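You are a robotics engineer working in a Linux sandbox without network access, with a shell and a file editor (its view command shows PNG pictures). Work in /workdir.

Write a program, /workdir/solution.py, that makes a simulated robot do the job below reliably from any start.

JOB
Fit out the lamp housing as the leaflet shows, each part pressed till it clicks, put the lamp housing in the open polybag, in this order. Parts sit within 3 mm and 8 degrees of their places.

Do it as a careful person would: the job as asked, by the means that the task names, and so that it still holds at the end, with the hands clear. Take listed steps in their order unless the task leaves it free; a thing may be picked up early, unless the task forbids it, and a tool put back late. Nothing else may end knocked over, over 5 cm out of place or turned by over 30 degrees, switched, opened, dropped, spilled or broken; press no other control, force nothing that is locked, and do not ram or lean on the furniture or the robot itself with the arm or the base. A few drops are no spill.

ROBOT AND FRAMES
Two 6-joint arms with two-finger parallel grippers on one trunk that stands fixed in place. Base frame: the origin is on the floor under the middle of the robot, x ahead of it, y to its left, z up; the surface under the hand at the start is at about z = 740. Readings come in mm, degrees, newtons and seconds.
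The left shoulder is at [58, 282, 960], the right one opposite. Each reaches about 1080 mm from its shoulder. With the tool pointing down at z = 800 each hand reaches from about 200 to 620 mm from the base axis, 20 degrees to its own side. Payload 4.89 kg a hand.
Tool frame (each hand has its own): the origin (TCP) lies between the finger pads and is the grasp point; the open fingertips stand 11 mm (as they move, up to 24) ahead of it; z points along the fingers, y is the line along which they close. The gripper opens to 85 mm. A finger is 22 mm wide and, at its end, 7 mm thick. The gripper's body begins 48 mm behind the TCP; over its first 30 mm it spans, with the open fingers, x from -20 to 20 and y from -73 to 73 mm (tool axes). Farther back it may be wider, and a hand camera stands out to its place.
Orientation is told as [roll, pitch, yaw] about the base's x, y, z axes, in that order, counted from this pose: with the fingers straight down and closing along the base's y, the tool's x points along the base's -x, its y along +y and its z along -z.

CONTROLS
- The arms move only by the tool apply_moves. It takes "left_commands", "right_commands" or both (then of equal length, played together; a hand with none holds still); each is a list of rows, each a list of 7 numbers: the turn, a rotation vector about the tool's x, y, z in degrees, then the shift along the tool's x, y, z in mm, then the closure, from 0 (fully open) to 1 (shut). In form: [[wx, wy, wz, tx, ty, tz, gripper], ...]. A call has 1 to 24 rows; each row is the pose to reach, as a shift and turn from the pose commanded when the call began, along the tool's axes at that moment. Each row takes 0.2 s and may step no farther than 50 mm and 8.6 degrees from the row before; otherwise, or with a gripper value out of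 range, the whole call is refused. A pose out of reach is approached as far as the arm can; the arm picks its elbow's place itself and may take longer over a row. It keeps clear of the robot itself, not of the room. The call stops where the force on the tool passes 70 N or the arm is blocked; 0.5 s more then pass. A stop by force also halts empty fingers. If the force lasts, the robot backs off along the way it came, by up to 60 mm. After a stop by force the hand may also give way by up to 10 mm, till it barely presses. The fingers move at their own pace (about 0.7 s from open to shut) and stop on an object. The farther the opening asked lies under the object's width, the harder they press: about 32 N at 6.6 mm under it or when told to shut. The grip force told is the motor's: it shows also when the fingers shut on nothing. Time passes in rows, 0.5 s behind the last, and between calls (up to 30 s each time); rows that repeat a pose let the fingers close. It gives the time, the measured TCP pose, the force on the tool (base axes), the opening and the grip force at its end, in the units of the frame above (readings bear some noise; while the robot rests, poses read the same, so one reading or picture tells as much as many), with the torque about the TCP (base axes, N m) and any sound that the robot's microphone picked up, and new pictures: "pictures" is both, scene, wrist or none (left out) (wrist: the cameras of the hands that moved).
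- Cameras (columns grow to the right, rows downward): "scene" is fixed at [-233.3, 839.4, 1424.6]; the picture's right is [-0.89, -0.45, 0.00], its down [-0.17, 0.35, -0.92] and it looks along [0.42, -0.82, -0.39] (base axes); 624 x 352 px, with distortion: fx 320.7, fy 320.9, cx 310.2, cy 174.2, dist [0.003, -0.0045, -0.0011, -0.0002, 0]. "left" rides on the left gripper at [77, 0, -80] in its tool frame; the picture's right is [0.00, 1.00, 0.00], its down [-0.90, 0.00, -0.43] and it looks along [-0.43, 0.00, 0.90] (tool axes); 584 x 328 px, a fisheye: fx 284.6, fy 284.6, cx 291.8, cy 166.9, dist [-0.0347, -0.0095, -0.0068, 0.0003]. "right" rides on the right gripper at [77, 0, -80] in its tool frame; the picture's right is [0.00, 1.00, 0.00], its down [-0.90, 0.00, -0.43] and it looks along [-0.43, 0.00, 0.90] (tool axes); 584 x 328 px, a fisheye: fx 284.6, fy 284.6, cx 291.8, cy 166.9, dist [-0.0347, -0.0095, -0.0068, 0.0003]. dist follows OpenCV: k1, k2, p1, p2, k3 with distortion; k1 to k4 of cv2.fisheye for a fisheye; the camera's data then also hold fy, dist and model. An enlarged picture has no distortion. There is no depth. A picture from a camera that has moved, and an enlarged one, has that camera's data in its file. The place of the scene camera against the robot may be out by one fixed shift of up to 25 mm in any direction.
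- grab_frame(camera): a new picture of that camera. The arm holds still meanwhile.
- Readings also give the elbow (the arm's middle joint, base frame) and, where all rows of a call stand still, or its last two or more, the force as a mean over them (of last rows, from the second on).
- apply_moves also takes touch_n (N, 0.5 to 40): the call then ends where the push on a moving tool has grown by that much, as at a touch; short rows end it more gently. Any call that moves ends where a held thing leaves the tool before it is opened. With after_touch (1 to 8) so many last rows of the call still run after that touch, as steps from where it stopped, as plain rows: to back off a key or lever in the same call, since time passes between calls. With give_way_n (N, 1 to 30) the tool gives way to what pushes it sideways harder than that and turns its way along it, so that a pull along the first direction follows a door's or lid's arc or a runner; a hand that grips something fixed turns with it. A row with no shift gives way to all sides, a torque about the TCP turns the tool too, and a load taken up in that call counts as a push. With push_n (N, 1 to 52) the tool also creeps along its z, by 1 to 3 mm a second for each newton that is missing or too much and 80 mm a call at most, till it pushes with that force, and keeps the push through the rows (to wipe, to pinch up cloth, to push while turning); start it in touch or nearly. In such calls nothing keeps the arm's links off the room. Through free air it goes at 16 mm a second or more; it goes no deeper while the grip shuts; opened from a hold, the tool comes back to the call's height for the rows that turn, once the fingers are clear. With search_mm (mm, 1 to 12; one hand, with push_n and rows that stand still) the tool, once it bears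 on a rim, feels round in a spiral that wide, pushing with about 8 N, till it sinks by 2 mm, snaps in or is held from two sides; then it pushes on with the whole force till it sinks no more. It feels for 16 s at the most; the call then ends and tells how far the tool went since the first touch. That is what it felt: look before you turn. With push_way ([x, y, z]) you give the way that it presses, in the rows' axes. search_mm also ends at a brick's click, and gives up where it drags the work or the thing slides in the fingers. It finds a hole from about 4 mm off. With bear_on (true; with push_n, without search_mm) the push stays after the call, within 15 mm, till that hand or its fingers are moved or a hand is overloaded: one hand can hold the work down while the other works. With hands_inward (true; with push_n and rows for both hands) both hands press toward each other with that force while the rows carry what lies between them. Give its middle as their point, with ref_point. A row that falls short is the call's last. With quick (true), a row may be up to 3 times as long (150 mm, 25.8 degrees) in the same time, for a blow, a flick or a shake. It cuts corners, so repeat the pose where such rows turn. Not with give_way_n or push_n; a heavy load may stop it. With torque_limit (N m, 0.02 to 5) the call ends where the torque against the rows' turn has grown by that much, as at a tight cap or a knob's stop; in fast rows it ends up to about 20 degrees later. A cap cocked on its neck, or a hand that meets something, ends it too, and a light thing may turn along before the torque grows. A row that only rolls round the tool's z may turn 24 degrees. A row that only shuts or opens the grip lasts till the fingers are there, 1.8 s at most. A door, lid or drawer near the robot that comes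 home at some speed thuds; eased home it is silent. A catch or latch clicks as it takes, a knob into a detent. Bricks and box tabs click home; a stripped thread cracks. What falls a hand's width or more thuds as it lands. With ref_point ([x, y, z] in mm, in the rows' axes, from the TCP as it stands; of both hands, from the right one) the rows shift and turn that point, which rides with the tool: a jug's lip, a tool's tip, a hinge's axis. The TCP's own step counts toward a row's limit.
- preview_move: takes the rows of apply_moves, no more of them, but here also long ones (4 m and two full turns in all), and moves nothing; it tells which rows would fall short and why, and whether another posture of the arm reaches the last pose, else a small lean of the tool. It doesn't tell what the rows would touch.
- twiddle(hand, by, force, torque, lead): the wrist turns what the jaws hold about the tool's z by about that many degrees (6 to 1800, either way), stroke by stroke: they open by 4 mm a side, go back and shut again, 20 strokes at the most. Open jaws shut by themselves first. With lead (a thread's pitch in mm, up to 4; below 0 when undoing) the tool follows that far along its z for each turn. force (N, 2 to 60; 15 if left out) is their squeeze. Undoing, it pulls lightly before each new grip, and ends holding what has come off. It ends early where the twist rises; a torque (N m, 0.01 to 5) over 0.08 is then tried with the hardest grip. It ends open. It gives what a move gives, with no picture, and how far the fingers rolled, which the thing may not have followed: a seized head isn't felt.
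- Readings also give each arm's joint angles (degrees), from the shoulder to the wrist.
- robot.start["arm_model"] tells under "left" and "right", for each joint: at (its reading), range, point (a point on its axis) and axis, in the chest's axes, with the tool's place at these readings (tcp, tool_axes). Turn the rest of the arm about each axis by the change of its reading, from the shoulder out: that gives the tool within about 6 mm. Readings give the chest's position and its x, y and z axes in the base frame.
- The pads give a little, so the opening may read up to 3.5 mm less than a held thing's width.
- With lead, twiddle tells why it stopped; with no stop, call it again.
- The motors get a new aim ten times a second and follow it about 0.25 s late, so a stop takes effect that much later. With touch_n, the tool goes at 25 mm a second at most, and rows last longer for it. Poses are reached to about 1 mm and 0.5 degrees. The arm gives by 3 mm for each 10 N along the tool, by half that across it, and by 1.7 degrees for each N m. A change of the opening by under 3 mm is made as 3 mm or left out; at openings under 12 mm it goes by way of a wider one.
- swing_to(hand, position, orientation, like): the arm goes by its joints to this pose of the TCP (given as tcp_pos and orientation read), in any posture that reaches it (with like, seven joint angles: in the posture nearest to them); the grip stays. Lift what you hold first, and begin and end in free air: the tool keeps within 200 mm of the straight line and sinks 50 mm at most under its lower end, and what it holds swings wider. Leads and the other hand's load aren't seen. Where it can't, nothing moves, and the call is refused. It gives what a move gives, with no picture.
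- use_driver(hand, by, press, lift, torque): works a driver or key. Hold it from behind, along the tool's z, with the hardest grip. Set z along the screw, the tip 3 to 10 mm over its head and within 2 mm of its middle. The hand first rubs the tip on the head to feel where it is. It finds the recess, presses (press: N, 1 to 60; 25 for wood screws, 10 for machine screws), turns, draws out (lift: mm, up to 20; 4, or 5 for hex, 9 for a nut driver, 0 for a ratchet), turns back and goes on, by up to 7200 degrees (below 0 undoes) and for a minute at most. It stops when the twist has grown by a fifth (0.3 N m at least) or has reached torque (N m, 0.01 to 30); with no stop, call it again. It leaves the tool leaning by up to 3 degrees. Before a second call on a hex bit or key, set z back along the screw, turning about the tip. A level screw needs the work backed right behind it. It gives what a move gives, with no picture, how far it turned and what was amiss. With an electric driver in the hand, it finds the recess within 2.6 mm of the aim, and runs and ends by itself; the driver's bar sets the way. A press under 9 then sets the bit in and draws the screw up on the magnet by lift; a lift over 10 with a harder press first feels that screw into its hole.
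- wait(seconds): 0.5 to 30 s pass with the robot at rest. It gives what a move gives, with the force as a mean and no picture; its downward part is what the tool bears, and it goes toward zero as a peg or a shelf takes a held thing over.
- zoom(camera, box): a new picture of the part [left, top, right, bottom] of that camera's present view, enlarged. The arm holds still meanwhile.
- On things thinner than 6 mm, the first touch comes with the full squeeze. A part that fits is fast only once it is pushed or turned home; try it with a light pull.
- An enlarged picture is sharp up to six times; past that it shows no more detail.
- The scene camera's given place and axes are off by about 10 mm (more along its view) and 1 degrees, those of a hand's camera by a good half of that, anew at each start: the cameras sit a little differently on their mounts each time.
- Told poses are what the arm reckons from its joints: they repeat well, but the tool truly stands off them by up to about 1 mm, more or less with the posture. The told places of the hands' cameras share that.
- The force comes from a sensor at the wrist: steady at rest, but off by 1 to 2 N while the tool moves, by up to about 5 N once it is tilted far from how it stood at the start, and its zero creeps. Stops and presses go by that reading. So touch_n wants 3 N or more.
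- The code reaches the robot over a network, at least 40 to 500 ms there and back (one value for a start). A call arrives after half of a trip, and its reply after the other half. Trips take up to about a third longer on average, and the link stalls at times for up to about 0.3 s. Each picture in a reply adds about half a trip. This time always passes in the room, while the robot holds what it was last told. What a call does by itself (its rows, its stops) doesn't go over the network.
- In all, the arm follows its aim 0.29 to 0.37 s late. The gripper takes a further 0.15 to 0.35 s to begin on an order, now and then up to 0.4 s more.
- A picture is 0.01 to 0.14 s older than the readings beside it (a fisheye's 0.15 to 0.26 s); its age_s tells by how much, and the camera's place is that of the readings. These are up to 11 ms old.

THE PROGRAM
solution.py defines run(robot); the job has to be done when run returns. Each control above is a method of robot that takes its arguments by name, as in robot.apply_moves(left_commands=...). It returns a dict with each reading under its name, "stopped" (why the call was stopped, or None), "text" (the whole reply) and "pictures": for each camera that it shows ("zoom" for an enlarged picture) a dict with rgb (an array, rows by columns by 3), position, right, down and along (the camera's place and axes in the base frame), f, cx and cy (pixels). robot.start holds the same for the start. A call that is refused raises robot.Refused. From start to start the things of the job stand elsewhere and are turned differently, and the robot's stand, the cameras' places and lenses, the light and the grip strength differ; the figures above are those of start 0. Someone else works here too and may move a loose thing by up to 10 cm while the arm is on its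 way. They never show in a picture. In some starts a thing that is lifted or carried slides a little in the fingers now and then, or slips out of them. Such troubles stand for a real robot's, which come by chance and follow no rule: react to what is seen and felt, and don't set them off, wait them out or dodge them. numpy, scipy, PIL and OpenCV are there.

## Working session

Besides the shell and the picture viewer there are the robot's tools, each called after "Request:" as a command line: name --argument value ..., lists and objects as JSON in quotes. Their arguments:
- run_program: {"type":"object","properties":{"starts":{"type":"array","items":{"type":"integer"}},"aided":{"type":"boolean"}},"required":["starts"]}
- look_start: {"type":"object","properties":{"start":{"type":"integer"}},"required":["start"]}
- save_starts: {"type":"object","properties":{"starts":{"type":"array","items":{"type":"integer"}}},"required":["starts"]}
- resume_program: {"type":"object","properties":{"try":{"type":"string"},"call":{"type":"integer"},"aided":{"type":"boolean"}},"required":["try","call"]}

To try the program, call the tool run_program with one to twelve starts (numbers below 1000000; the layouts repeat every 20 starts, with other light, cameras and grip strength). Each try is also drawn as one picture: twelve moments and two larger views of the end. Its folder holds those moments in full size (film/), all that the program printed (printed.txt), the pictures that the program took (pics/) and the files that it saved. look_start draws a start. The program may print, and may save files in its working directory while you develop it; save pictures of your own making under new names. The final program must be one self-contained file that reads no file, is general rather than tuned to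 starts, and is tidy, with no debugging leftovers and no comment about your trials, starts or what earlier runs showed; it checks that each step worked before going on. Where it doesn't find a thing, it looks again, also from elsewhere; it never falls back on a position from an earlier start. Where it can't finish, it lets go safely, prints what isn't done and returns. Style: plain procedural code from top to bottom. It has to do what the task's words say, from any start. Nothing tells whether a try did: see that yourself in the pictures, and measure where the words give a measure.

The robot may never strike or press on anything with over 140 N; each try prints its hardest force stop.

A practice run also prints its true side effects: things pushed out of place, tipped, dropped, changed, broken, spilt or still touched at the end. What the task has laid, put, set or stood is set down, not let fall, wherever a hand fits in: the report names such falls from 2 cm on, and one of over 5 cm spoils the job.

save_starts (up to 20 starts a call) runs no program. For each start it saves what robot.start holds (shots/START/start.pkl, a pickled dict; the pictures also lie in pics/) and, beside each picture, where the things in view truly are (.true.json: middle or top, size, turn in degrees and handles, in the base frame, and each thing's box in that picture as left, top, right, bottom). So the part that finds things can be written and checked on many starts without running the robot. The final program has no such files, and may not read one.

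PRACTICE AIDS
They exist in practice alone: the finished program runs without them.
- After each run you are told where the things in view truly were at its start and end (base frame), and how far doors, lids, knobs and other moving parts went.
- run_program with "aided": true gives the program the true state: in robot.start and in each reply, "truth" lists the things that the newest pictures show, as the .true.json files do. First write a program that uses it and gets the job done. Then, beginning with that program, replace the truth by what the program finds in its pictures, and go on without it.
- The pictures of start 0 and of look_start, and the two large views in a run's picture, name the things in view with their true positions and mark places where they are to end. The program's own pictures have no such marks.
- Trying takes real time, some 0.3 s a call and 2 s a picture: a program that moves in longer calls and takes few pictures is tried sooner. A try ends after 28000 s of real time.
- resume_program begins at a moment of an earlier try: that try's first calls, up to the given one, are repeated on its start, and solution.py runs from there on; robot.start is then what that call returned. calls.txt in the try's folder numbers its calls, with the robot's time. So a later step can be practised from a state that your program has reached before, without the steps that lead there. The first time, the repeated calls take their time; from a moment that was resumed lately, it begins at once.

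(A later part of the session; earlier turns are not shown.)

```bash
cd /workdir; ls; wc -l src/*.py; cat build.sh; cat src/a_head.py src/b_shapes.py
```

```text
__pycache__
build.sh
dev
pics
runs
shots
solution.py
src
start0
v
   97 src/a_head.py
   56 src/b_shapes.py
  227 src/c_arm.py
  102 src/d_see.py
  127 src/e_housing.py
  115 src/f_fit.py
  127 src/g_bench.py
   88 src/h_parts.py
  201 src/i_plan.py
  224 src/j_search.py
  130 src/k_hands.py
  175 src/l_job.py
 1669 total
#!/bin/sh
# sh build.sh -> traced dev build; sh build.sh final -> clean; sh build.sh chaos 'MODE="tumble";SEED=0;DROPS={...}'
cd /workdir
if [ "$1" = final ]; then cat src/[a-z]_*.py > solution.py; else cat src/[a-z]_*.py dev/trace.py > solution.py; fi
if [ "$1" = chaos ]; then echo "$2" >> solution.py; cat dev/chaos.py >> solution.py; fi
python3 -m py_compile solution.py && wc -l solution.py
"""Fits out the lamp housing as the leaflet shows, then sets it down in the open polybag.

Lengths are in mm and angles in degrees. A pose is a 4 x 4 matrix, in the base frame unless said otherwise.
"""
from functools import lru_cache
from itertools import product

import cv2
import numpy as np
from numpy.linalg import inv, norm
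from scipy.optimize import least_squares
from scipy.spatial import ConvexHull
from scipy.spatial.transform import Rotation

X, Y, UP = np.eye(3)
TABLE = 740.0
HANDS = ("left", "right")
# The ways in which a fit may move a pose: each row is a shift and a turn.
FREE = np.eye(6)
SLIDING = FREE[[0, 1, 5]]

readings = {}   # the newest readings of the robot
jaws = {}       # hand: the opening last asked for
loads = {}      # hand: the corners of the part that it holds, in the tool's frame
cameras = {}    # hand: the data of its camera
things = {}     # name: pose of what has been found
bench = {}      # the map of the bench top
obstacles = {}  # name: the convex pieces of a body to keep clear of
fitted = {}     # kind: the convex pieces of the parts fitted so far, in the housing's frame
clicks = []     # True for each part heard to snap in, False for each heard to pop out again


# ---------------------------------------------------------------- geometry

def unit(vector):
    return np.asarray(vector, float) / norm(vector)


def shift(*offset):
    pose = np.eye(4)
    pose[:3, 3] = np.hstack(offset)
    return pose


def turn(axis, degrees):
    pose = np.eye(4)
    pose[:3, :3] = Rotation.from_rotvec(unit(axis) * degrees, degrees=True).as_matrix()
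    return pose


def frame(origin, y, z):
    pose = shift(origin)
    pose[:3, :3] = np.c_[np.cross(y, z), y, z]
    return pose


def apply(pose, points):
    return np.asarray(points, float) @ pose[:3, :3].T + pose[:3, 3]


def rotation_vector(pose):
    return Rotation.from_matrix(pose[:3, :3]).as_rotvec(degrees=True)


def heading(vector):
    return np.degrees(np.arctan2(vector[1], vector[0]))


def angle_between(a, b):
    return np.degrees(np.arccos(np.clip(unit(a) @ unit(b), -1, 1)))


def box(xs, ys, zs):
    return np.array(list(product(xs, ys, zs)), float)


def prism(profile, *ys):
    return np.array([(x, y, z) for x, z in profile for y in ys], float)


def circle(radius, corners=24):
    angles = np.arange(corners) * 2 * np.pi / corners
    return radius * np.c_[np.cos(angles), np.sin(angles)]


def lathe(*rings):
    """A round body from (radius, height) pairs."""
    return np.array([(x, y, z) for radius, z in rings for x, y in circle(radius)])


def rounded_box(length, width, height, radius):
    """A box about its middle, with rounded edges."""
    bulge = [radius * unit(way) for way in product((0, 1), repeat=3) if any(way)]
    corner = np.array([length, width, height]) / 2 - radius + bulge
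    return np.vstack([corner * signs for signs in product((-1, 1), repeat=3)])


# ---------------------------------------------------------------- shapes of the things, as lists of convex pieces

# The clip is drawn as fitted: origin between its lugs, x outward. FLAT lays it lugs down about its middle.
FLAT = shift(-16.1, 0, -0.4) @ turn(Y, -48.5)
CLIP_SIDES = [(circle(3.35, 10), 5.1), ([(1, 3), (2.9, 3), (14.5, -11.3), (10.7, -14), (3.05, -1.6)], 5.6),
              ([(14.5, -11.3), (19.15, -22.8), (16.75, -24.2), (10.7, -14)], 5.6)]
CLIP_BLADE = [[(3.05, -1.6), (4.4, -0.7), (12, -13.2), (10.7, -14)],
              [(10.7, -14), (12, -13.2), (18.55, -23.15), (19.85, -25.5), (19.55, -27.7), (16.75, -24.2)],
              [(19.85, -25.5), (23.05, -27.1), (21.55, -28.25), (19.55, -27.7)]]
CLIP = ([prism(profile, side * inner, side * 6.9) for side in (-1, 1) for profile, inner in CLIP_SIDES]
        + [prism(profile, -6.9, 6.9) for profile in CLIP_BLADE])

# Each part has its origin in its middle and z up as it stands ready to be taken.
SHAPES = {
    "clip": [apply(FLAT, piece) for piece in CLIP],
    "grommet": [lathe((4.8, -9.25), (4.8, -4)), lathe((9, -4.25), (9, 7.2), (7, 9.25))],
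    "block": [rounded_box(30, 20, 16, 1.2)],
    "cover": [rounded_box(42, 32, 22, 2.5)],
    "driver": [rounded_box(66, 32, 22, 2)],
}
GROMMET_TILTS = (0, 50, 90, 180)  # it rests on its stem, on stem and head, on its side or on its head
SIZES = {kind: np.ptp(np.vstack(pieces), axis=0) for kind, pieces in SHAPES.items()}

# The housing's frame has its origin on the axis, level with the screw heads, and the lifting tab toward -y.
HOUSING_HEIGHT = 69.8
SCREWS = box((-13.5, 13.5), (-66.8, 66.8), (0,))
BOSSES = box((-33,), (-34, 34), (0,))
HOUSING = [lathe((86, -40), (86, -35)), lathe((76, -35), (73, 0.5)), box((-50, 50), (-42, 34), (0, 24.5))]
SEATS = {
    "clip": [turn(UP, side) @ shift(66.8, 0, -3.8) @ inv(FLAT) for side in (90, -90)],
    "grommet": [shift(0, 0, 3) @ turn(UP, 90)],
    "block": [shift(-34, 0, 8.2) @ turn(UP, 90)],
    "cover": [shift(-34, 0, 11.2) @ turn(UP, 90)],
    "driver": [shift(33, 0, 11.2) @ turn(UP, -90)],
}
TAB_THICKNESS = 2.5
TAB = box((-14, 14), (-47, -36), (-3, 24.5))
FITTINGS = [TAB] + [box((-18, 18), (side * 61, side * 73), (-8, 0)) for side in (-1, 1)]
TAB_GRIP = shift(0, -40, 29.4) @ turn(Y, 180)
HOUSING_CLOSELY = [HOUSING[0], lathe((76, -35), (73, -2)), TAB,
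                   box((-47, -21), (-18, 18), (-3, 3.8)), box((14, 52), (-36, 36), (-3, 3.8))]
NEST = [box((-53, 53), (-92, 92), (-70, -40)), box((-14, 14), (-119, 119), (-70, -65))]

# The leaflet's frame has its origin in the middle of its front edge, with x toward the back.
LEAFLET = [prism([(0, 0), (193, 0), (96, 265)], -210, 210)]
BAG = [box((-115, 115), (-115, 115), (0, 110))]
FLARED_BAG = [np.vstack([box((-half, half), (-half, half), (z,)) for half, z in ((110, 0), (127, 100), (127, 121))])]
BOARD = [box((-32, 32), (-75, 75), (0, 7.8))]
STEEL_TABS = [box((-9, 14), (side * 75, side * 97), (0, 2)) for side in (-1, 1)]
RACK = (BOARD + STEEL_TABS + [lathe((5, 0), (5, 5)) + (2.5, y, 0) for y in (-87, 87)]
        + [box(xs, (y - 5, y + 5), (0, top)) for xs, top in (((7, 22), 34), ((-20, -15.5), 10)) for y in (-50, 0)]
        + [lathe((8, 0), (8, 17)) + (3, 50, 0)])
BODIES = {"housing": HOUSING, "nest": NEST, "leaflet": LEAFLET, "bag": BAG, "rack": RACK}
LARGE = {"housing": HOUSING, "nest": NEST, "leaflet": LEAFLET, "bag": FLARED_BAG}  # what hides the bench
```

```bash
cd /workdir; cat src/j_search.py src/k_hands.py
```

```text
# ---------------------------------------------------------------- looking around

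# Where each hand looks to map the bench: the offset from the housing, the distance and the elevation.
TILES = [("right", 0, -290, 430, 88), ("right", 120, -30, 430, 72), ("right", -120, -30, 430, 80),
         ("left", -90, 150, 400, 80), ("left", 120, 150, 400, 72),
         ("left", 120, 400, 400, 72), ("left", -90, 400, 400, 80)]
# The distance, azimuth and elevation of the views of the housing that show how a camera sits on its mount.
MOUNT_VIEWS = [(250, 0, 64), (180, 75, 60), (180, -75, 60), (180, 0, 46), (200, 20, 85)]


def find_housing(robot):
    """Finds the housing roughly, as the one large white disc on the bench."""
    for hand, x, y in (("right", 660, 0), ("left", 660, 120), ("right", 600, -200), ("left", 600, 300)):
        view = look(robot, hand, np.array([x, y, TABLE]), 1000, 480, 0, 76)
        cool, _, light = log_colours(view).transpose(2, 0, 1)
        white = light + 1.5 * cool
        white = np.where(fingers_in(view), 0, white - np.median(white))
        likeness, pose = match(view, white, DISC, shift(x, y, TABLE + 50), 260)
        if likeness > 0.7:
            for name in ("housing", "nest"):
                note(name, shift(pose[:2, 3], TABLE + HOUSING_HEIGHT))
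            return True
    return False


def photograph_bench(robot, swing=0):
    return [look(robot, hand, np.array([*(things["housing"][:2, 3] + (x, y)), TABLE]), 240, distance, swing, elevation)
            for hand, x, y, distance, elevation in TILES]


def photograph_under_housing(robot):
    places = apply(things["housing"], box((-72, 72), (0,), (7 - HOUSING_HEIGHT,)))
    return [look(robot, nearest_hand(place), place, 110, 220, 0, 56, True) for place in places]


def map_bench(views):
    """Draws the map and finds the leaflet, the bag and the rack. Returns whether all three were seen."""
    for hand in HANDS:
        colours = np.vstack([log_colours(view)[::4, ::4].reshape(-1, 3) for view in views if view["hand"] == hand])
        cameras[hand]["bench hue"] = np.median(colours[colours[:, 0] < np.percentile(colours[:, 0], 55), :2], axis=0)
    for name, find in (("leaflet", find_leaflet), ("bag", find_bag), ("rack", find_rack)):
        things.pop(name, None)
        new_map(views)
        likeness, pose = find(views)
        if likeness < 0.55:
            return False
        note(name, pose)
    read_map()
    return True


def calibrate(robot, hand):
    """Learns the camera's true mount and the housing's exact pose. Returns whether that worked."""
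    views = []
    for swing in (0, 15, -15):
        views += [look(robot, hand, things["housing"][:3, 3], 85, distance, azimuth + swing, elevation)
                  for distance, azimuth, elevation in MOUNT_VIEWS]
        guesses = [match_deck(views[-1], things["housing"], 25, range(middle - 15, middle + 15, 3))
                   for middle in range(0, 180, 30)]
        for (_, guess), twist in product(sorted(guesses, key=lambda entry: -entry[0])[:4], (0, 180)):
            pose = solve_mount(views, guess @ turn(UP, twist))
            if pose is not None:
                note("housing", pose)
                note("nest", pose)
                return True
    return False


def survey(robot):
    """Finds everything on the bench. Returns whether that worked."""
    add_obstacle("unseen", [box((500, 1600), (-700, 800), (0, 265))], shift(0, 0, TABLE))
    if not find_housing(robot):
        return False
    add_obstacle("unseen", [box((100, 900), (-700, 800), (0, 265))], shift(things["housing"][:2, 3], TABLE))
    for swing in (0, 20, -20):
        views = photograph_bench(robot, swing)
        if map_bench(views):
            del obstacles["unseen"]
            return all(calibrate(robot, hand) for hand in HANDS) and map_bench(views)
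    return False


def nearest_hand(point):
    return min(HANDS, key=lambda hand: norm(point - arm_base(hand)))


def likeliest_part(kind, search):
    """The entry of the map that is most likely a part of this kind, or None."""
    def misfit(part):
        doubts = sum(norm(part["middle"] - place) < 20 for place in search["doubts"])
        away = 0 if search["near"] is None else min(0.5, norm(part["middle"] - search["near"]) / 300)
        return 2 * part["misfits"][kind] - min(part["misfits"].values()) + 0.5 * doubts + away

    part = min(bench["parts"], key=misfit, default=None)
    return part if part and misfit(part) < 1.3 + 0.6 * search["surveys"] else None


def oddest_part(search):
    """The entry of the map that looks least like a single part, or None; those near the last sighting come first."""
    def oddness(part):
        away = 0 if search["last"] is None else min(0.6, norm(part["middle"] - search["last"]) / 300)
        tries = sum(norm(part["middle"] - place) < 25 for place in search["spread"])
        return min(*part["misfits"].values(), 0.8) + min(part["ragged"], 0.3) - away - 0.25 * tries

    return max(bench["parts"], key=oddness, default=None)


def look_down(robot, hand, place):
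    """Renews the map around a place."""
    draw_map([look(robot, hand, place, 170, 300, 0, 86)])
    read_map()


def find_part(robot, kind, search):
    """Looks for a part of this kind: first from above, then closely. Returns its entry in the map and its pose."""
    if search["near"] is None:
        part = likeliest_part(kind, search)
        if part is None:
            search["surveys"] += 1
            draw_map(photograph_bench(robot, 20 * (search["surveys"] % 3 - 1)) + photograph_under_housing(robot))
            read_map()
            return None, None
        search.update(near=part["middle"], hand=nearest_hand(part["middle"]))
    hand = search["hand"]
    look_down(robot, hand, search["near"])
    part = likeliest_part(kind, search)
    if part is None or norm(part["middle"] - search["near"]) > 130:
        search["near"] = None
        return None, None
    swing = 30 * (len(search["doubts"]) % 3)
    views = [marked(look(robot, hand, part["middle"], 55, 180, azimuth + swing, elevation, True), kind)
             for azimuth, elevation in ((0, 86), (-55, 56), (55, 56))]
    score, pose = find_pose(kind, views, part)
    if score < (0.7 if kind == "clip" else 0.82):
        search["doubts"].append(part["middle"])
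        return None, None
    search.update(near=part["middle"], last=part["middle"])
    return part, pose


def still_there(robot, hand, kind, pose):
    view = marked(photograph(robot, hand, pose[:3, 3], 55), kind)
    likeness = view["like"][silhouette(view, SHAPES[kind], pose) > 0]
    return np.sum(likeness < 0.3) <= 0.3 * np.sum(likeness >= 0)


def look_at_housing(robot, hand):
    """Measures the housing's pose anew, as it can slide on its nest. Returns whether that worked."""
    housing = things["housing"]
    pose = measure_housing([photograph(robot, hand, housing[:3, 3], 100)], housing)
    for azimuth, twist in ((0, 9), (40, 21), (-40, 60), (20, 60)):
        if pose is None:
            view = look(robot, hand, housing[:3, 3], 100, 230, azimuth, 68)
            pose = measure_housing([view], match_deck(view, housing, 30, range(-twist, twist + 1, 3))[1])
    if pose is not None:
        note("housing", pose)
    return pose is not None


def driver_on_deck(view):
    """The places of the deck that a loose driver covers, told by its stripe."""
    blue = ramp(tones(view)[..., 0], 0.6, 1)
    likeness, pose = match(view, blue, STRIPE, things["housing"] @ shift(0, 0, 24), 60, range(-88, 90, 4))
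    return apply(pose, box(range(17, 50), range(-33, 34), (0,))) if likeness > 0.6 else []


def blot_on_deck(view, kind):
    """The places of the largest patch on the deck that has the colour of this kind of part, and is no fitting."""
    plane, (x, y) = things["housing"] @ shift(0, 0, 5), plane_points(70, 70, 1)
    dark_fittings = FITTINGS + fitted["clip"] + fitted["grommet"]
    known = grown(silhouette(view, dark_fittings, things["housing"]), 13) | fingers_in(view)
    known |= grown(silhouette(view, HOUSING[:1], things["housing"]) == 0, 13)
    deck = flatten(view, np.uint8(known), plane, 70, 70, 1) == 0
    colours = flatten(view, tones(view), plane, 70, 70, 1)
    cool, _, light = (colours - np.median(colours[deck], axis=0)).transpose(2, 0, 1)
    odd = {"block": abs(cool) > 0.2, "cover": grown(shrunk(deck & (light < -0.18), 15), 15)}.get(kind, light < -0.55)
    odd = shrunk(grown(deck & odd, 7), 7)
    _, labels, stats, _ = cv2.connectedComponentsWithStats(np.uint8(grown(shrunk(odd, 5), 5)))
    inside = labels == 1 + np.argmax([*stats[1:, cv2.CC_STAT_AREA], 0])
    return apply(plane, np.c_[x[inside], y[inside], 0 * x[inside]])


def view_of_deck(robot, hand):
    look_at_housing(robot, hand)
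    return look(robot, hand, things["housing"][:3, 3], 100, 260, 0, 88)


def clip_in_seat(robot, hand, seat):
    """Whether a clip lies in this seat, told by its dark blade over the flange."""
    view = view_of_deck(robot, hand)
    blade = silhouette(view, SHAPES["clip"][-2:], things["housing"] @ seat) > 0
    deck = silhouette(view, HOUSING[1:2], things["housing"]) > 0
    return np.median(brightness(view)[blade & ~deck]) < np.median(brightness(view)[deck]) - 0.72


def stray_on_housing(robot, kind):
    """Where a loose part of this kind lies on the housing, as a list of places, or None."""
    view = view_of_deck(robot, nearest_hand(things["housing"][:3, 3]))
    places = driver_on_deck(view) if kind == "driver" else blot_on_deck(view, kind)
    return places if len(places) > 110 else None


def search_for_housing(robot, hand, swing):
    """Finds the fitted housing around its last known place, at any height and tilt. Returns whether that worked."""
    def housing_in(view):
        return dict(view, like=np.float32(np.where(fingers_in(view), np.nan, looks_like("housing", tones(view)))))

    set_jaws(robot, hand, 85)
    guess = shift(things["housing"][:2, 3], TABLE + 30)
    view = housing_in(look(robot, hand, guess[:3, 3], 260, 400, swing, 86))
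    pose = shift(0, 0, 30) @ match(view, np.nan_to_num(view["like"]), DISC, guess, 170)[1]
    note("housing", pose)
    views = [housing_in(look(robot, hand, pose[:3, 3], 125, 260, azimuth + swing, elevation))
             for azimuth, elevation in ((0, 86), (-55, 62), (55, 62))]
    pieces = HOUSING[:2] + [apply(SEATS[kind][0], SHAPES[kind][0]) for kind in ("cover", "driver")]
    pose = fit_outline(views, pieces, pose, np.geomspace(25, 2, 40), FREE[:5])
    view = max(views, key=lambda view: unit(view["told"][:3, 3] - pose[:3, 3]) @ pose[:3, 2])
    stripe = match(view, tones(view)[..., 0].copy(), STRIPE, pose @ shift(0, 0, 22), 6, range(0, 360, 2))[1]
    pose = measure_housing(views, frame(pose[:3, 3], stripe[:3, 1], stripe[:3, 2]), FREE)
    if pose is not None:
        note("housing", pose)
    return pose is not None


# ---------------------------------------------------------------- taking, setting down and pressing home

def is_held(hand, width):
    return abs(readings[hand + "_opening"] - width) < 4 and readings[hand + "_opening"] > 1.5


def let_go(robot, hand, opening):
    set_jaws(robot, hand, opening)
    loads.pop(hand, None)
    rise(robot, hand, HOVER)


def side_step(way):
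    """The level step that brings the fingers and the part out from under the housing's flange; mostly none."""
    tool, middle = way["pose"] @ way["grip"], things["housing"][:3, 3]
    outward = unit(np.cross(tool[:3, 1], UP))
    outward *= 1 if outward @ (tool[:3, 3] - middle) > 0 else -1
    points = np.vstack([apply(tool, gripper_points(round(way["opening"]))),
                        apply(way["pose"], way["body"])])
    points = points[points[:, 2] < TABLE + 32] - middle
    free = [step for step in range(0, 60, 4) if (norm((points + step * outward)[:, :2], axis=1) > 89).all()]
    return shift(min(free, default=60) * outward)


def take(robot, way):
    """Grips the part and lifts it. Returns whether it is held; the way's grip is then the one really made."""
    hand, goal, known = way["hand"], way["pose"] @ way["grip"], "kind" in way
    set_jaws(robot, hand, way["opening"])
    aside = side_step(way)
    if go_to(robot, hand, shift(0, 0, HOVER) @ aside @ goal):
        return False
    if known and not still_there(robot, hand, way["kind"], way["pose"]):
        return False
    if not lower(robot, hand, aside @ goal, 14, 3):
        lower(robot, hand, goal, 0)
    missed = (inv(goal) @ tool_pose(hand))[:3, 3]
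    if norm(missed) < (2.8 if known else 10):
        set_jaws(robot, hand, 0)
    if "seat" not in way:
        way["width"] = readings[hand + "_opening"]
    if jaws[hand] == 0 and is_held(hand, way["width"]):
        way["grip"] = way["grip"] @ shift(missed[0], 0, missed[2])
        loads[hand] = apply(inv(way["grip"]), way["body"])
    else:
        set_jaws(robot, hand, way["opening"])
    clear = shift(0, 0, max(3, height_over(hand, goal))) @ aside @ goal
    move(robot, hand, clear, shift(0, 0, HOVER) @ clear, stride=12)
    return hand in loads


def set_down(robot, way, pose):
    """Lowers the held part at this pose until it or a finger touches the bench, and lets go."""
    hand, goal = way["hand"], pose @ way["grip"]
    if is_held(hand, way["width"]):
        go_to(robot, hand, shift(0, 0, HOVER) @ goal)
    if is_held(hand, way["width"]):
        lower(robot, hand, goal, 12, -8)
    let_go(robot, hand, way["opening"] + 4)


def push_of(hand):
    return readings[hand + "_wrist_force"][2]


def clicked():
    return clicks[-1:] == [True]


def feel_seat(robot, way, offset):
    """Sinks toward the seat, aiming this far off, until the part meets something.

    Returns how high over the seat that is, and the force read before.
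    """
    hand, top = way["hand"], 23 if way["kind"] == "cover" else 15
    goal = things["housing"] @ shift(offset, 0) @ way["seat"] @ way["grip"]
    move(robot, hand, shift(0, 0, top) @ goal, stride=12, rest=3)
    unloaded = push_of(hand)
    for height in range(top - 2, -4, -2):
        move(robot, hand, shift(0, 0, height) @ goal, rest=2)
        if push_of(hand) - unloaded > 3 or clicked() or not is_held(hand, way["width"]):
            break
    return height_over(hand, goal), unloaded


def press(robot, hand, unloaded, depth):
    """Presses straight down by this depth at most, a little harder each time, until the part clicks; then eases off."""
    down, start = tool_pose(hand)[:3, :3].T @ -UP, tool_pose(hand)
    for _ in range(20):
        if clicked() or push_of(hand) - unloaded > 34 or height_over(hand, start) < -depth:
            break
        play(robot, hand, [shift(1.5 * down)] * 2)
    play(robot, hand, [shift(-max(0, push_of(hand) - unloaded) / 3.6 * down)] * 2)


def snap_in(robot, way, unloaded, depth):
    """Presses the part till it clicks and opens the fingers; grips and presses it anew if it pops out again."""
    hand = way["hand"]
    for _ in range(3):
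        press(robot, hand, unloaded, depth)
        if clicks:
            set_jaws(robot, hand, way["width"] + 9)
        if clicked() or not clicks:
            return
        clicks.clear()
        set_jaws(robot, hand, 0)


def press_home(robot, way):
    """Carries the held part to its seat and presses it in. Returns whether it clicked; if not, it is lifted again."""
    hand, contacts = way["hand"], {}
    go_to(robot, hand, shift(0, 0, 55) @ things["housing"] @ way["seat"] @ way["grip"] @ shift(-40, 0, 0))
    if not is_held(hand, way["width"]) or not look_at_housing(robot, hand):
        return False
    go_to(robot, hand, shift(0, 0, HOVER) @ things["housing"] @ way["seat"] @ way["grip"])
    clicks.clear()
    # A high contact means the rim, or a part that has slid in the fingers: feel around, then take the lowest.
    for offset in ((0, 0), (1, 0), (-1, 0), (0, 1), (0, -1), None):
        height, unloaded = feel_seat(robot, way, offset or min(contacts, key=contacts.get))
        contacts[offset] = height
        if not is_held(hand, way["width"]):
            break
        if clicked() or height < (3.2 if offset else 12.5):
            snap_in(robot, way, unloaded, height + 3.5)
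            break
    if clicked():
        del loads[hand]
    rise(robot, hand, 50)
    return clicked()
```

```bash
cd /workdir; cat src/i_plan.py
```

```text
# ---------------------------------------------------------------- planning the next move of a part

HOVER = 40


def grip(kind, top, closing, lean, slide, low):
    """The tool's pose in the frame of a part that lies with the given side up.

    The wrist leans about the closing axis, the middle of the fingertips is slid toward the side that the wrist
    leans to, and their lowest corner stays low mm over the part's bottom.
    """
    z = -apply(turn(closing, lean), top)
    height = low + 11 * abs(np.sin(np.radians(lean))) - SIZES[kind] @ abs(top) / 2
    tips = slide * np.cross(closing, top) + height * top
    return frame(tips - tip_depth(SIZES[kind] @ abs(closing)) * z, closing, z)


def fitting_holds(kind):
    """Grips that leave the part's lower side free to enter its seat."""
    if kind == "clip":
        return [{"cost": 0, "grip": grip(kind, UP, Y, -23.5, 6.9, 1)}]
    low = {"grommet": 8.5, "block": 7}.get(kind, 8)
    return [{"cost": abs(lean) / 6, "grip": grip(kind, UP, X, lean, -lean / 6, low - abs(lean) / 12)}
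            for lean in (0, -12, 12)]


def rolling_holds(kind, top):
    """Grips to roll the part toward upright: it is let go when tipped, and settles by itself from there."""
    holds = []
    end_over = Y if kind == "clip" else X
    for axis in [end_over, -end_over] if top @ UP else [np.cross(UP, top)]:
        height, across = SIZES[kind] @ abs(top), SIZES[kind] @ abs(np.cross(axis, top))
        if kind != "clip":
            inset = min(height, across, 22) - 9.5
            ways = [(-42, inset - across / 2, height - inset - 7.4, 85, 90)]
        elif top @ UP:
            ways = [(lean, 0, low, 108, 180) for low in (1, 2.2) for lean in (-61, -45, -53)]
        else:
            ways = [(lean, slide, low, roll, 90) for low in (1, 2.2)
                    for lean, slide, roll in ((0, -4.9, 50), (-10, -4.7, 54), (10, -5, 48))]
        holds += [{"cost": 4 + rank / 3, "grip": grip(kind, top, axis, lean, slide, low),
                   "tipped": turn(axis, roll), "settled": turn(axis, full)}
                  for rank, (lean, slide, low, roll, full) in enumerate(ways)]
    return holds


def carrying_holds(kind, top):
    """Grips to move the part as it lies to where there is more room."""
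    holds = []
    for closing in np.eye(3)[top == 0]:
        across, lowest = SIZES[kind] @ abs(np.cross(closing, top)), max(1, SIZES[kind] @ abs(top) - 15)
        stances = [(lean, low) for lean in (0, -25, 25) for low in (lowest, lowest + 2.5)]
        for (lean, low), slide in product(stances + [(lean, 1) for lean in (-45, 45, -60, 60)], range(-24, 25, 6)):
            if abs(slide) < across / 2 + 3:
                holds.append({"cost": 12 + (lean / 25) ** 2 + abs(slide) / 8 + abs(low - lowest) / 2 + 20 / across,
                              "grip": grip(kind, top, closing, lean, slide - np.clip(lean / 4, -7, 7), low),
                              "tipped": np.eye(4), "settled": np.eye(4)})
    return holds


def can_set_down(way):
    """Whether the gripper stays above the bench when the part is set down from this hold."""
    tool = set_on(0, way["kind"], levelled(way["pose"]) @ way["tipped"]) @ way["grip"]
    points = gripper_points(round(way["opening"]))
    return (apply(tool, points)[:, 2] - 4 * (points[:, 2] < -14)).min() > -1.7


def ways_to_hold(kind, pose, carrying=True):
    """All holds on a part at this pose, each with the camera on either side, the cheapest first."""
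    top = top_of(pose)
    if top @ UP < 1:
        holds = rolling_holds(kind, top)
    else:
        holds = fitting_holds(kind) if angle_between(pose[2, :3], UP) < 7 else []
    if carrying:
        holds += carrying_holds(kind, top)
    ways = []
    twists = range(0, 360, 20) if kind == "grommet" and top @ UP else (0,)
    for hold, twist, spin, (margin, extra) in product(holds, twists, (0, 180), ((5, 0), (2.5, 2))):
        width = SIZES[kind] @ abs(hold["grip"][:3, 1])
        ways.append(dict(hold, kind=kind, pose=pose @ turn(UP, twist), grip=hold["grip"] @ turn(UP, spin),
                         body=np.vstack(SHAPES[kind]), width=width, opening=width + 2 * margin,
                         cost=hold["cost"] + extra))
    return sorted((way for way in ways if "tipped" not in way or can_set_down(way)), key=lambda way: way["cost"])


def strain(hand, way, pose, ignore=()):
    """How awkward it is to hold the part this way at this pose; infinite if it cannot be done."""
    tool = pose @ way["grip"]
    reach = min(spare_reach(hand, tool), spare_reach(hand, shift(0, 0, HOVER) @ tool))
    if reach < 4 or any(room(hand, tool, way[width], ignore) < 0.3 for width in ("opening", "width")):
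        return np.inf
    return max(0, 4 - room(hand, shift(0, 0, 4) @ tool, way["opening"], ignore)) + max(0, 25 - reach) / 10


def best_seat(hand, way, seats):
    """The strain of the easiest of the seats for a part held this way, its number, and the part's place in it."""
    twists = (0,) if way["kind"] in ("clip", "driver") else (0, 180)
    places = [(number, seat @ turn(UP, twist)) for number, seat in seats.items() for twist in twists]
    return min(((strain(hand, way, things["housing"] @ place, ["housing"]), number, place) for number, place in places),
               key=lambda entry: entry[0])


def free_spots():
    """Bare places on the bench as (cost, point), the best first."""
    points, space = map_points()[::25, ::25].reshape(-1, 3), bench["space"][::25, ::25].ravel()
    costs = np.maximum(0, 55 - space) / 8 + norm(points - things["housing"][:3, 3], axis=1) / 200
    costs += np.maximum(0, 160 - bench["inland"][::25, ::25].ravel()) / 40 + np.maximum(0, points[:, 0] - 700) / 100
    costs += 100 * (space < 30)
    spots = []
    for index in np.argsort(costs)[:np.sum(costs < 100)]:
        if all(norm(points[index] - point) > 40 for _, point in spots):
            spots.append((costs[index], points[index]))
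    return spots[:24]


def next_step(kind, pose, seats):
    """The cost of the next step from this pose without carrying the part again, and the hand for it."""
    best = (np.inf, None)
    for way, hand in product(ways_to_hold(kind, pose, carrying=False), HANDS):
        if way["cost"] < best[0]:
            cost = way["cost"] + strain(hand, way, way["pose"])
            if cost < best[0] and "tipped" not in way:
                cost += best_seat(hand, way, seats)[0]
            best = min(best, (cost, hand), key=lambda entry: entry[0])
    return best


def best_spot(hand, way, seats):
    """Where to set down a part held this way: the cost, the part's pose then, and the hand to take it next."""
    kind, lying = way["kind"], shift(-way["pose"][:3, 3]) @ levelled(way["pose"])
    least = 0 if top_of(lying @ way["settled"]) @ UP == 1 else 4
    best = (np.inf, None, hand)
    for (cost, point), swing in product(free_spots(), range(0, 360, 30)):
        if cost + least + 0.5 >= best[0]:
            break
        place = shift(point) @ turn(UP, swing) @ lying
        goal = set_on(TABLE, kind, place @ way["tipped"])
        cost += strain(hand, way, shift(0, 0, 2) @ goal)
        if cost + least < best[0]:
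            onward, next_hand = next_step(kind, set_on(TABLE, kind, place @ way["settled"]), seats)
            best = min(best, (cost + min(onward, 20), goal, next_hand or hand), key=lambda entry: entry[0])
    return best


def plan_move(kind, part, pose, seats, seen_by, whim):
    """The best way to take the part, with its hand and its seat or spot, or None. Whim varies the choice."""
    chance = np.random.default_rng(whim)
    ways = [dict(way, hand=hand, cost=way["cost"] + 2 * (hand != seen_by) + whim * chance.random())
            for way, hand in product(ways_to_hold(kind, pose), HANDS)]
    best, least = None, np.inf
    for way in sorted(ways, key=lambda way: way["cost"]):
        cost, hand = way["cost"], way["hand"]
        if cost < least:
            cost += (1 + 2 * whim) * strain(hand, way, way["pose"], [part["name"]])
        if cost < least and "tipped" not in way:
            extra, way["number"], way["seat"] = best_seat(hand, way, seats)
            cost += extra
        if cost < least and "tipped" in way:
            _, way["goal"], way["next hand"] = best_spot(hand, way, seats)
        if cost < least and ("seat" in way or way["goal"] is not None):
            best, least = way, cost
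    return best


def patch_grips(part):
    """Grips on a patch of the map whose parts are not made out; those on a narrow, even stretch cost least."""
    ways = []
    for swing in range(0, 360, 10):
        pose = shift(part["middle"][:2], part["floor"]) @ turn(UP, swing)
        body = apply(inv(pose), part["ground"]) * (1, 1, 0)
        for x, lean in product(np.arange(body[:, 0].min(), body[:, 0].max() + 2, 4), (0, 30, 50)):
            along, across, _ = body[abs(body[:, 0] - x) < 13].T
            length, width = np.ptp(along) + 1, np.ptp(across) + 1
            z = -apply(turn(Y, lean), UP)
            tips = np.array([x - lean / 4, across.min() + width / 2, 1.5 + 11 * np.sin(np.radians(lean))])
            ways += [{"pose": pose, "grip": frame(tips - tip_depth(width / 2) * z, closing, z), "body": body[::20],
                      "width": width, "opening": width + 10,
                      "cost": (width - length + lean) / 60 - len(along) / (length * width)} for closing in (Y, -Y)]
    return sorted((way for way in ways if way["opening"] < 80), key=lambda way: way["cost"])


def plan_spreading(part, whim):
    """A way to take something out of a patch of the map, with its hand and a bare spot for it, or None."""
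    hands = sorted(HANDS, key=lambda hand: norm(part["middle"] - arm_base(hand)))
    for way, hand in product(patch_grips(part)[whim::3], hands):
        nothing_else_pinched = room(hand, way["pose"] @ way["grip"], 4, [part["name"]]) > 0
        if nothing_else_pinched and strain(hand, way, way["pose"], [part["name"]]) < np.inf:
            for (_, point), swing in product(free_spots(), range(0, 360, 45)):
                goal = shift(point[:2], TABLE) @ turn(UP, swing)
                if strain(hand, way, goal) < np.inf:
                    return dict(way, hand=hand, goal=goal)
    return None


def plan_pulling(kind, part, pose, whim):
    """A way to take a part out of a tight place by whatever edge of it can be reached, or None."""
    ground = map_points()[silhouette(map_view(bench["quality"]), SHAPES[kind], pose) > 0]
    return plan_spreading(dict(part, ground=ground, middle=pose[:3, 3]), whim % 3)
```

```bash
cd /workdir; cat src/l_job.py
```

```text
# ---------------------------------------------------------------- the job

OVER_RIM = 202  # the height of the TCP over the table at which the housing clears the bag's rim


def spread_out(robot, search, turn_number):
    """Moves something out of the oddest patch of the map, in case the part sought lies against another there."""
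    part = oddest_part(search)
    if part:
        hand = nearest_hand(part["middle"])
        look_down(robot, hand, part["middle"])
        search["last"] = part["middle"]
        part = oddest_part(search)
    if part:
        search["spread"].append(part["middle"])
    way = part and plan_spreading(part, turn_number % 3)
    if way and take(robot, way):
        set_down(robot, way, way["goal"])
        look_down(robot, way["hand"], way["goal"][:3, 3])
    if way:
        look_down(robot, way["hand"], part["middle"])
    search.update(near=None, last=None if turn_number % 3 == 0 else search["last"])


def clear_housing(robot, kind, search, whim):
    """Moves a part that has fallen onto the housing, if there is one, to the bench."""
    places = stray_on_housing(robot, kind)
    if places is None:
        return
    # The fingertips stay above the pockets' rims; a clip may lie lower than these, and the cover over the block.
    floors = {"clip": (-2, 3.5), "cover": (3.5, 15.5)}.get(kind, (3.5,))
    add_obstacle("housing", sum(fitted.values(), HOUSING_CLOSELY), things["housing"])
    ways = (plan_spreading({"name": None, "middle": places.mean(0), "ground": places,
                            "floor": things["housing"][2, 3] + floor}, whim % 3) for floor in floors)
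    way = min(filter(None, ways), key=lambda way: round(way["cost"], 1), default=None)
    note("housing", things["housing"])
    if way and take(robot, way):
        set_down(robot, way, way["goal"])
        search.update(near=way["goal"][:3, 3], last=way["goal"][:3, 3], hand=nearest_hand(way["goal"][:3, 3]))


def retake_clip(robot, way):
    """Takes a clip up again if it has dropped into its seat. Returns whether it is held once more."""
    hand = way["hand"]
    if way["kind"] != "clip" or is_held(hand, way["width"]):
        return False
    let_go(robot, hand, way["opening"])
    if not clip_in_seat(robot, hand, way["seat"]):
        return False
    return take(robot, dict(way, pose=shift(0, 0, 1.5) @ things["housing"] @ way["seat"]))


def fit_part(robot, kind, seats):
    """Fits a part of this kind into one of the free seats and strikes that seat off. Returns whether it is in."""
    search = {"near": None, "last": None, "hand": None, "doubts": [], "spread": [], "surveys": 0}
    misses = failures = setbacks = 0
    for _ in range(40):
        if misses + failures > setbacks:
            setbacks = misses + failures
            clear_housing(robot, kind, search, setbacks)
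        part, pose = find_part(robot, kind, search)
        way = part and (plan_move(kind, part, pose, seats, search["hand"], failures)
                        or plan_pulling(kind, part, pose, setbacks))
        if way is None:
            misses += 1
            if part:
                search["doubts"].append(part["middle"])
            if misses % 3 == 0:
                spread_out(robot, search, misses // 3)
            continue
        if way["hand"] != search["hand"]:
            search["hand"] = way["hand"]
            continue
        if not take(robot, way):
            failures += 1
            continue
        wipe_from_map(part)
        if "seat" in way:
            if press_home(robot, way) or (retake_clip(robot, way) and press_home(robot, way)):
                del seats[way["number"]]
                fitted[kind].extend(apply(way["seat"], piece) for piece in SHAPES[kind])
                return True
            failures += 1
            way.update(tipped=np.eye(4), settled=np.eye(4))
            _, way["goal"], way["next hand"] = best_spot(way["hand"], way, seats)
        set_down(robot, way, way["pose"] if way["goal"] is None else way["goal"])
        left_at = np.array([*tool_pose(way["hand"])[:2, 3], TABLE])
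        search.update(near=left_at, last=left_at, hand=way.get("next hand", way["hand"]))
    return False


def lift_housing(robot, hand):
    """Grips the housing's tab and lifts it a little. Returns whether it is held."""
    goal = things["housing"] @ TAB_GRIP
    set_jaws(robot, hand, 16)
    go_to(robot, hand, goal @ shift(0, 0, -HOVER))
    for gap in (20, 0):
        if move(robot, hand, goal @ shift(0, 0, -gap), stride=2.5, touch_n=3.5):
            break
    if norm(tool_pose(hand)[:3, 3] - goal[:3, 3]) > 5:
        return False
    set_jaws(robot, hand, 0)
    return is_held(hand, TAB_THICKNESS) and not rise(robot, hand, 15)


def stand_housing(robot, hand, place):
    """Carries the housing over the bag's rim and lowers it at this pose. Returns whether it stands there."""
    start = shift(tool_pose(hand)[:3, 3]) @ turn(Y, 180)
    goal = place @ TAB_GRIP
    if not move(robot, hand, raised(start, OVER_RIM), raised(goal, OVER_RIM), stride=18, rest=2):
        lower(robot, hand, goal, 30, -8)
    return is_held(hand, TAB_THICKNESS) and height_over(hand, goal) < 10


def carry_housing(robot, hand):
    """Sets the housing down in the bag, or failing that back on its nest. Returns whether it was set in the bag."""
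    arrived = False
    if lift_housing(robot, hand):
        place = shift(things["bag"][:2, 3], TABLE + 40.5)
        arrived = stand_housing(robot, hand, place)
        if not arrived and is_held(hand, TAB_THICKNESS):
            stand_housing(robot, hand, things["nest"])
        note("housing", place if arrived else shift((tool_pose(hand) @ inv(TAB_GRIP))[:2, 3], things["nest"][2, 3]))
    set_jaws(robot, hand, 16)
    move(robot, hand, tool_pose(hand) @ shift(0, 0, -HOVER), stride=12)
    move(robot, hand, raised(tool_pose(hand), OVER_RIM + 20), stride=20)
    return arrived


def in_bag():
    x, y, z = apply(inv(things["bag"]), things["housing"][:3, 3])
    return max(abs(x), abs(y)) < 32 and z < 50 and angle_between(things["housing"][:3, 2], UP) < 6


def bag_housing(robot):
    """Puts the housing in the bag. Returns whether it is seen to stand there."""
    hand, set_in = nearest_hand(things["bag"][:3, 3]), False
    for attempt in range(8):
        swing = (0, 20, -20)[attempt % 3]
        stands_level = attempt == 0 or set_in
        if not (stands_level and look_at_housing(robot, hand)) and not search_for_housing(robot, hand, swing):
            continue
        likeness, pose = find_bag([look(robot, hand, things["bag"][:3, 3], 240, 430, swing, 88)])
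        if likeness > 0.55:
            note("bag", pose)
        if set_in and in_bag():
            return True
        set_in = carry_housing(robot, hand)
    return False


def put_down_anything(robot, hand):
    if jaws[hand] == 0:
        lower(robot, hand, shift(0, 0, TABLE - tool_pose(hand)[2, 3]) @ tool_pose(hand), 0)
        let_go(robot, hand, min(85, readings[hand + "_opening"] + 12))


def run(robot):
    begin(robot)
    parts = ["clip", "clip", "grommet", "block", "cover", "driver"]
    seats = {kind: dict(enumerate(places)) for kind, places in SEATS.items()}
    fitted.update({kind: [] for kind in SEATS})
    bagged = False
    try:
        if survey(robot):
            while parts and fit_part(robot, parts[0], seats[parts[0]]):
                parts.pop(0)
        bagged = not parts and bag_housing(robot)
    except robot.Refused as refusal:
        print("The robot refused a call:", refusal)
    for hand in HANDS:
        put_down_anything(robot, hand)
        park(robot, hand)
    if not bagged:
        print("Not done:", ", ".join([f"fitting the {kind}" for kind in parts] + ["bagging the housing"]))
```

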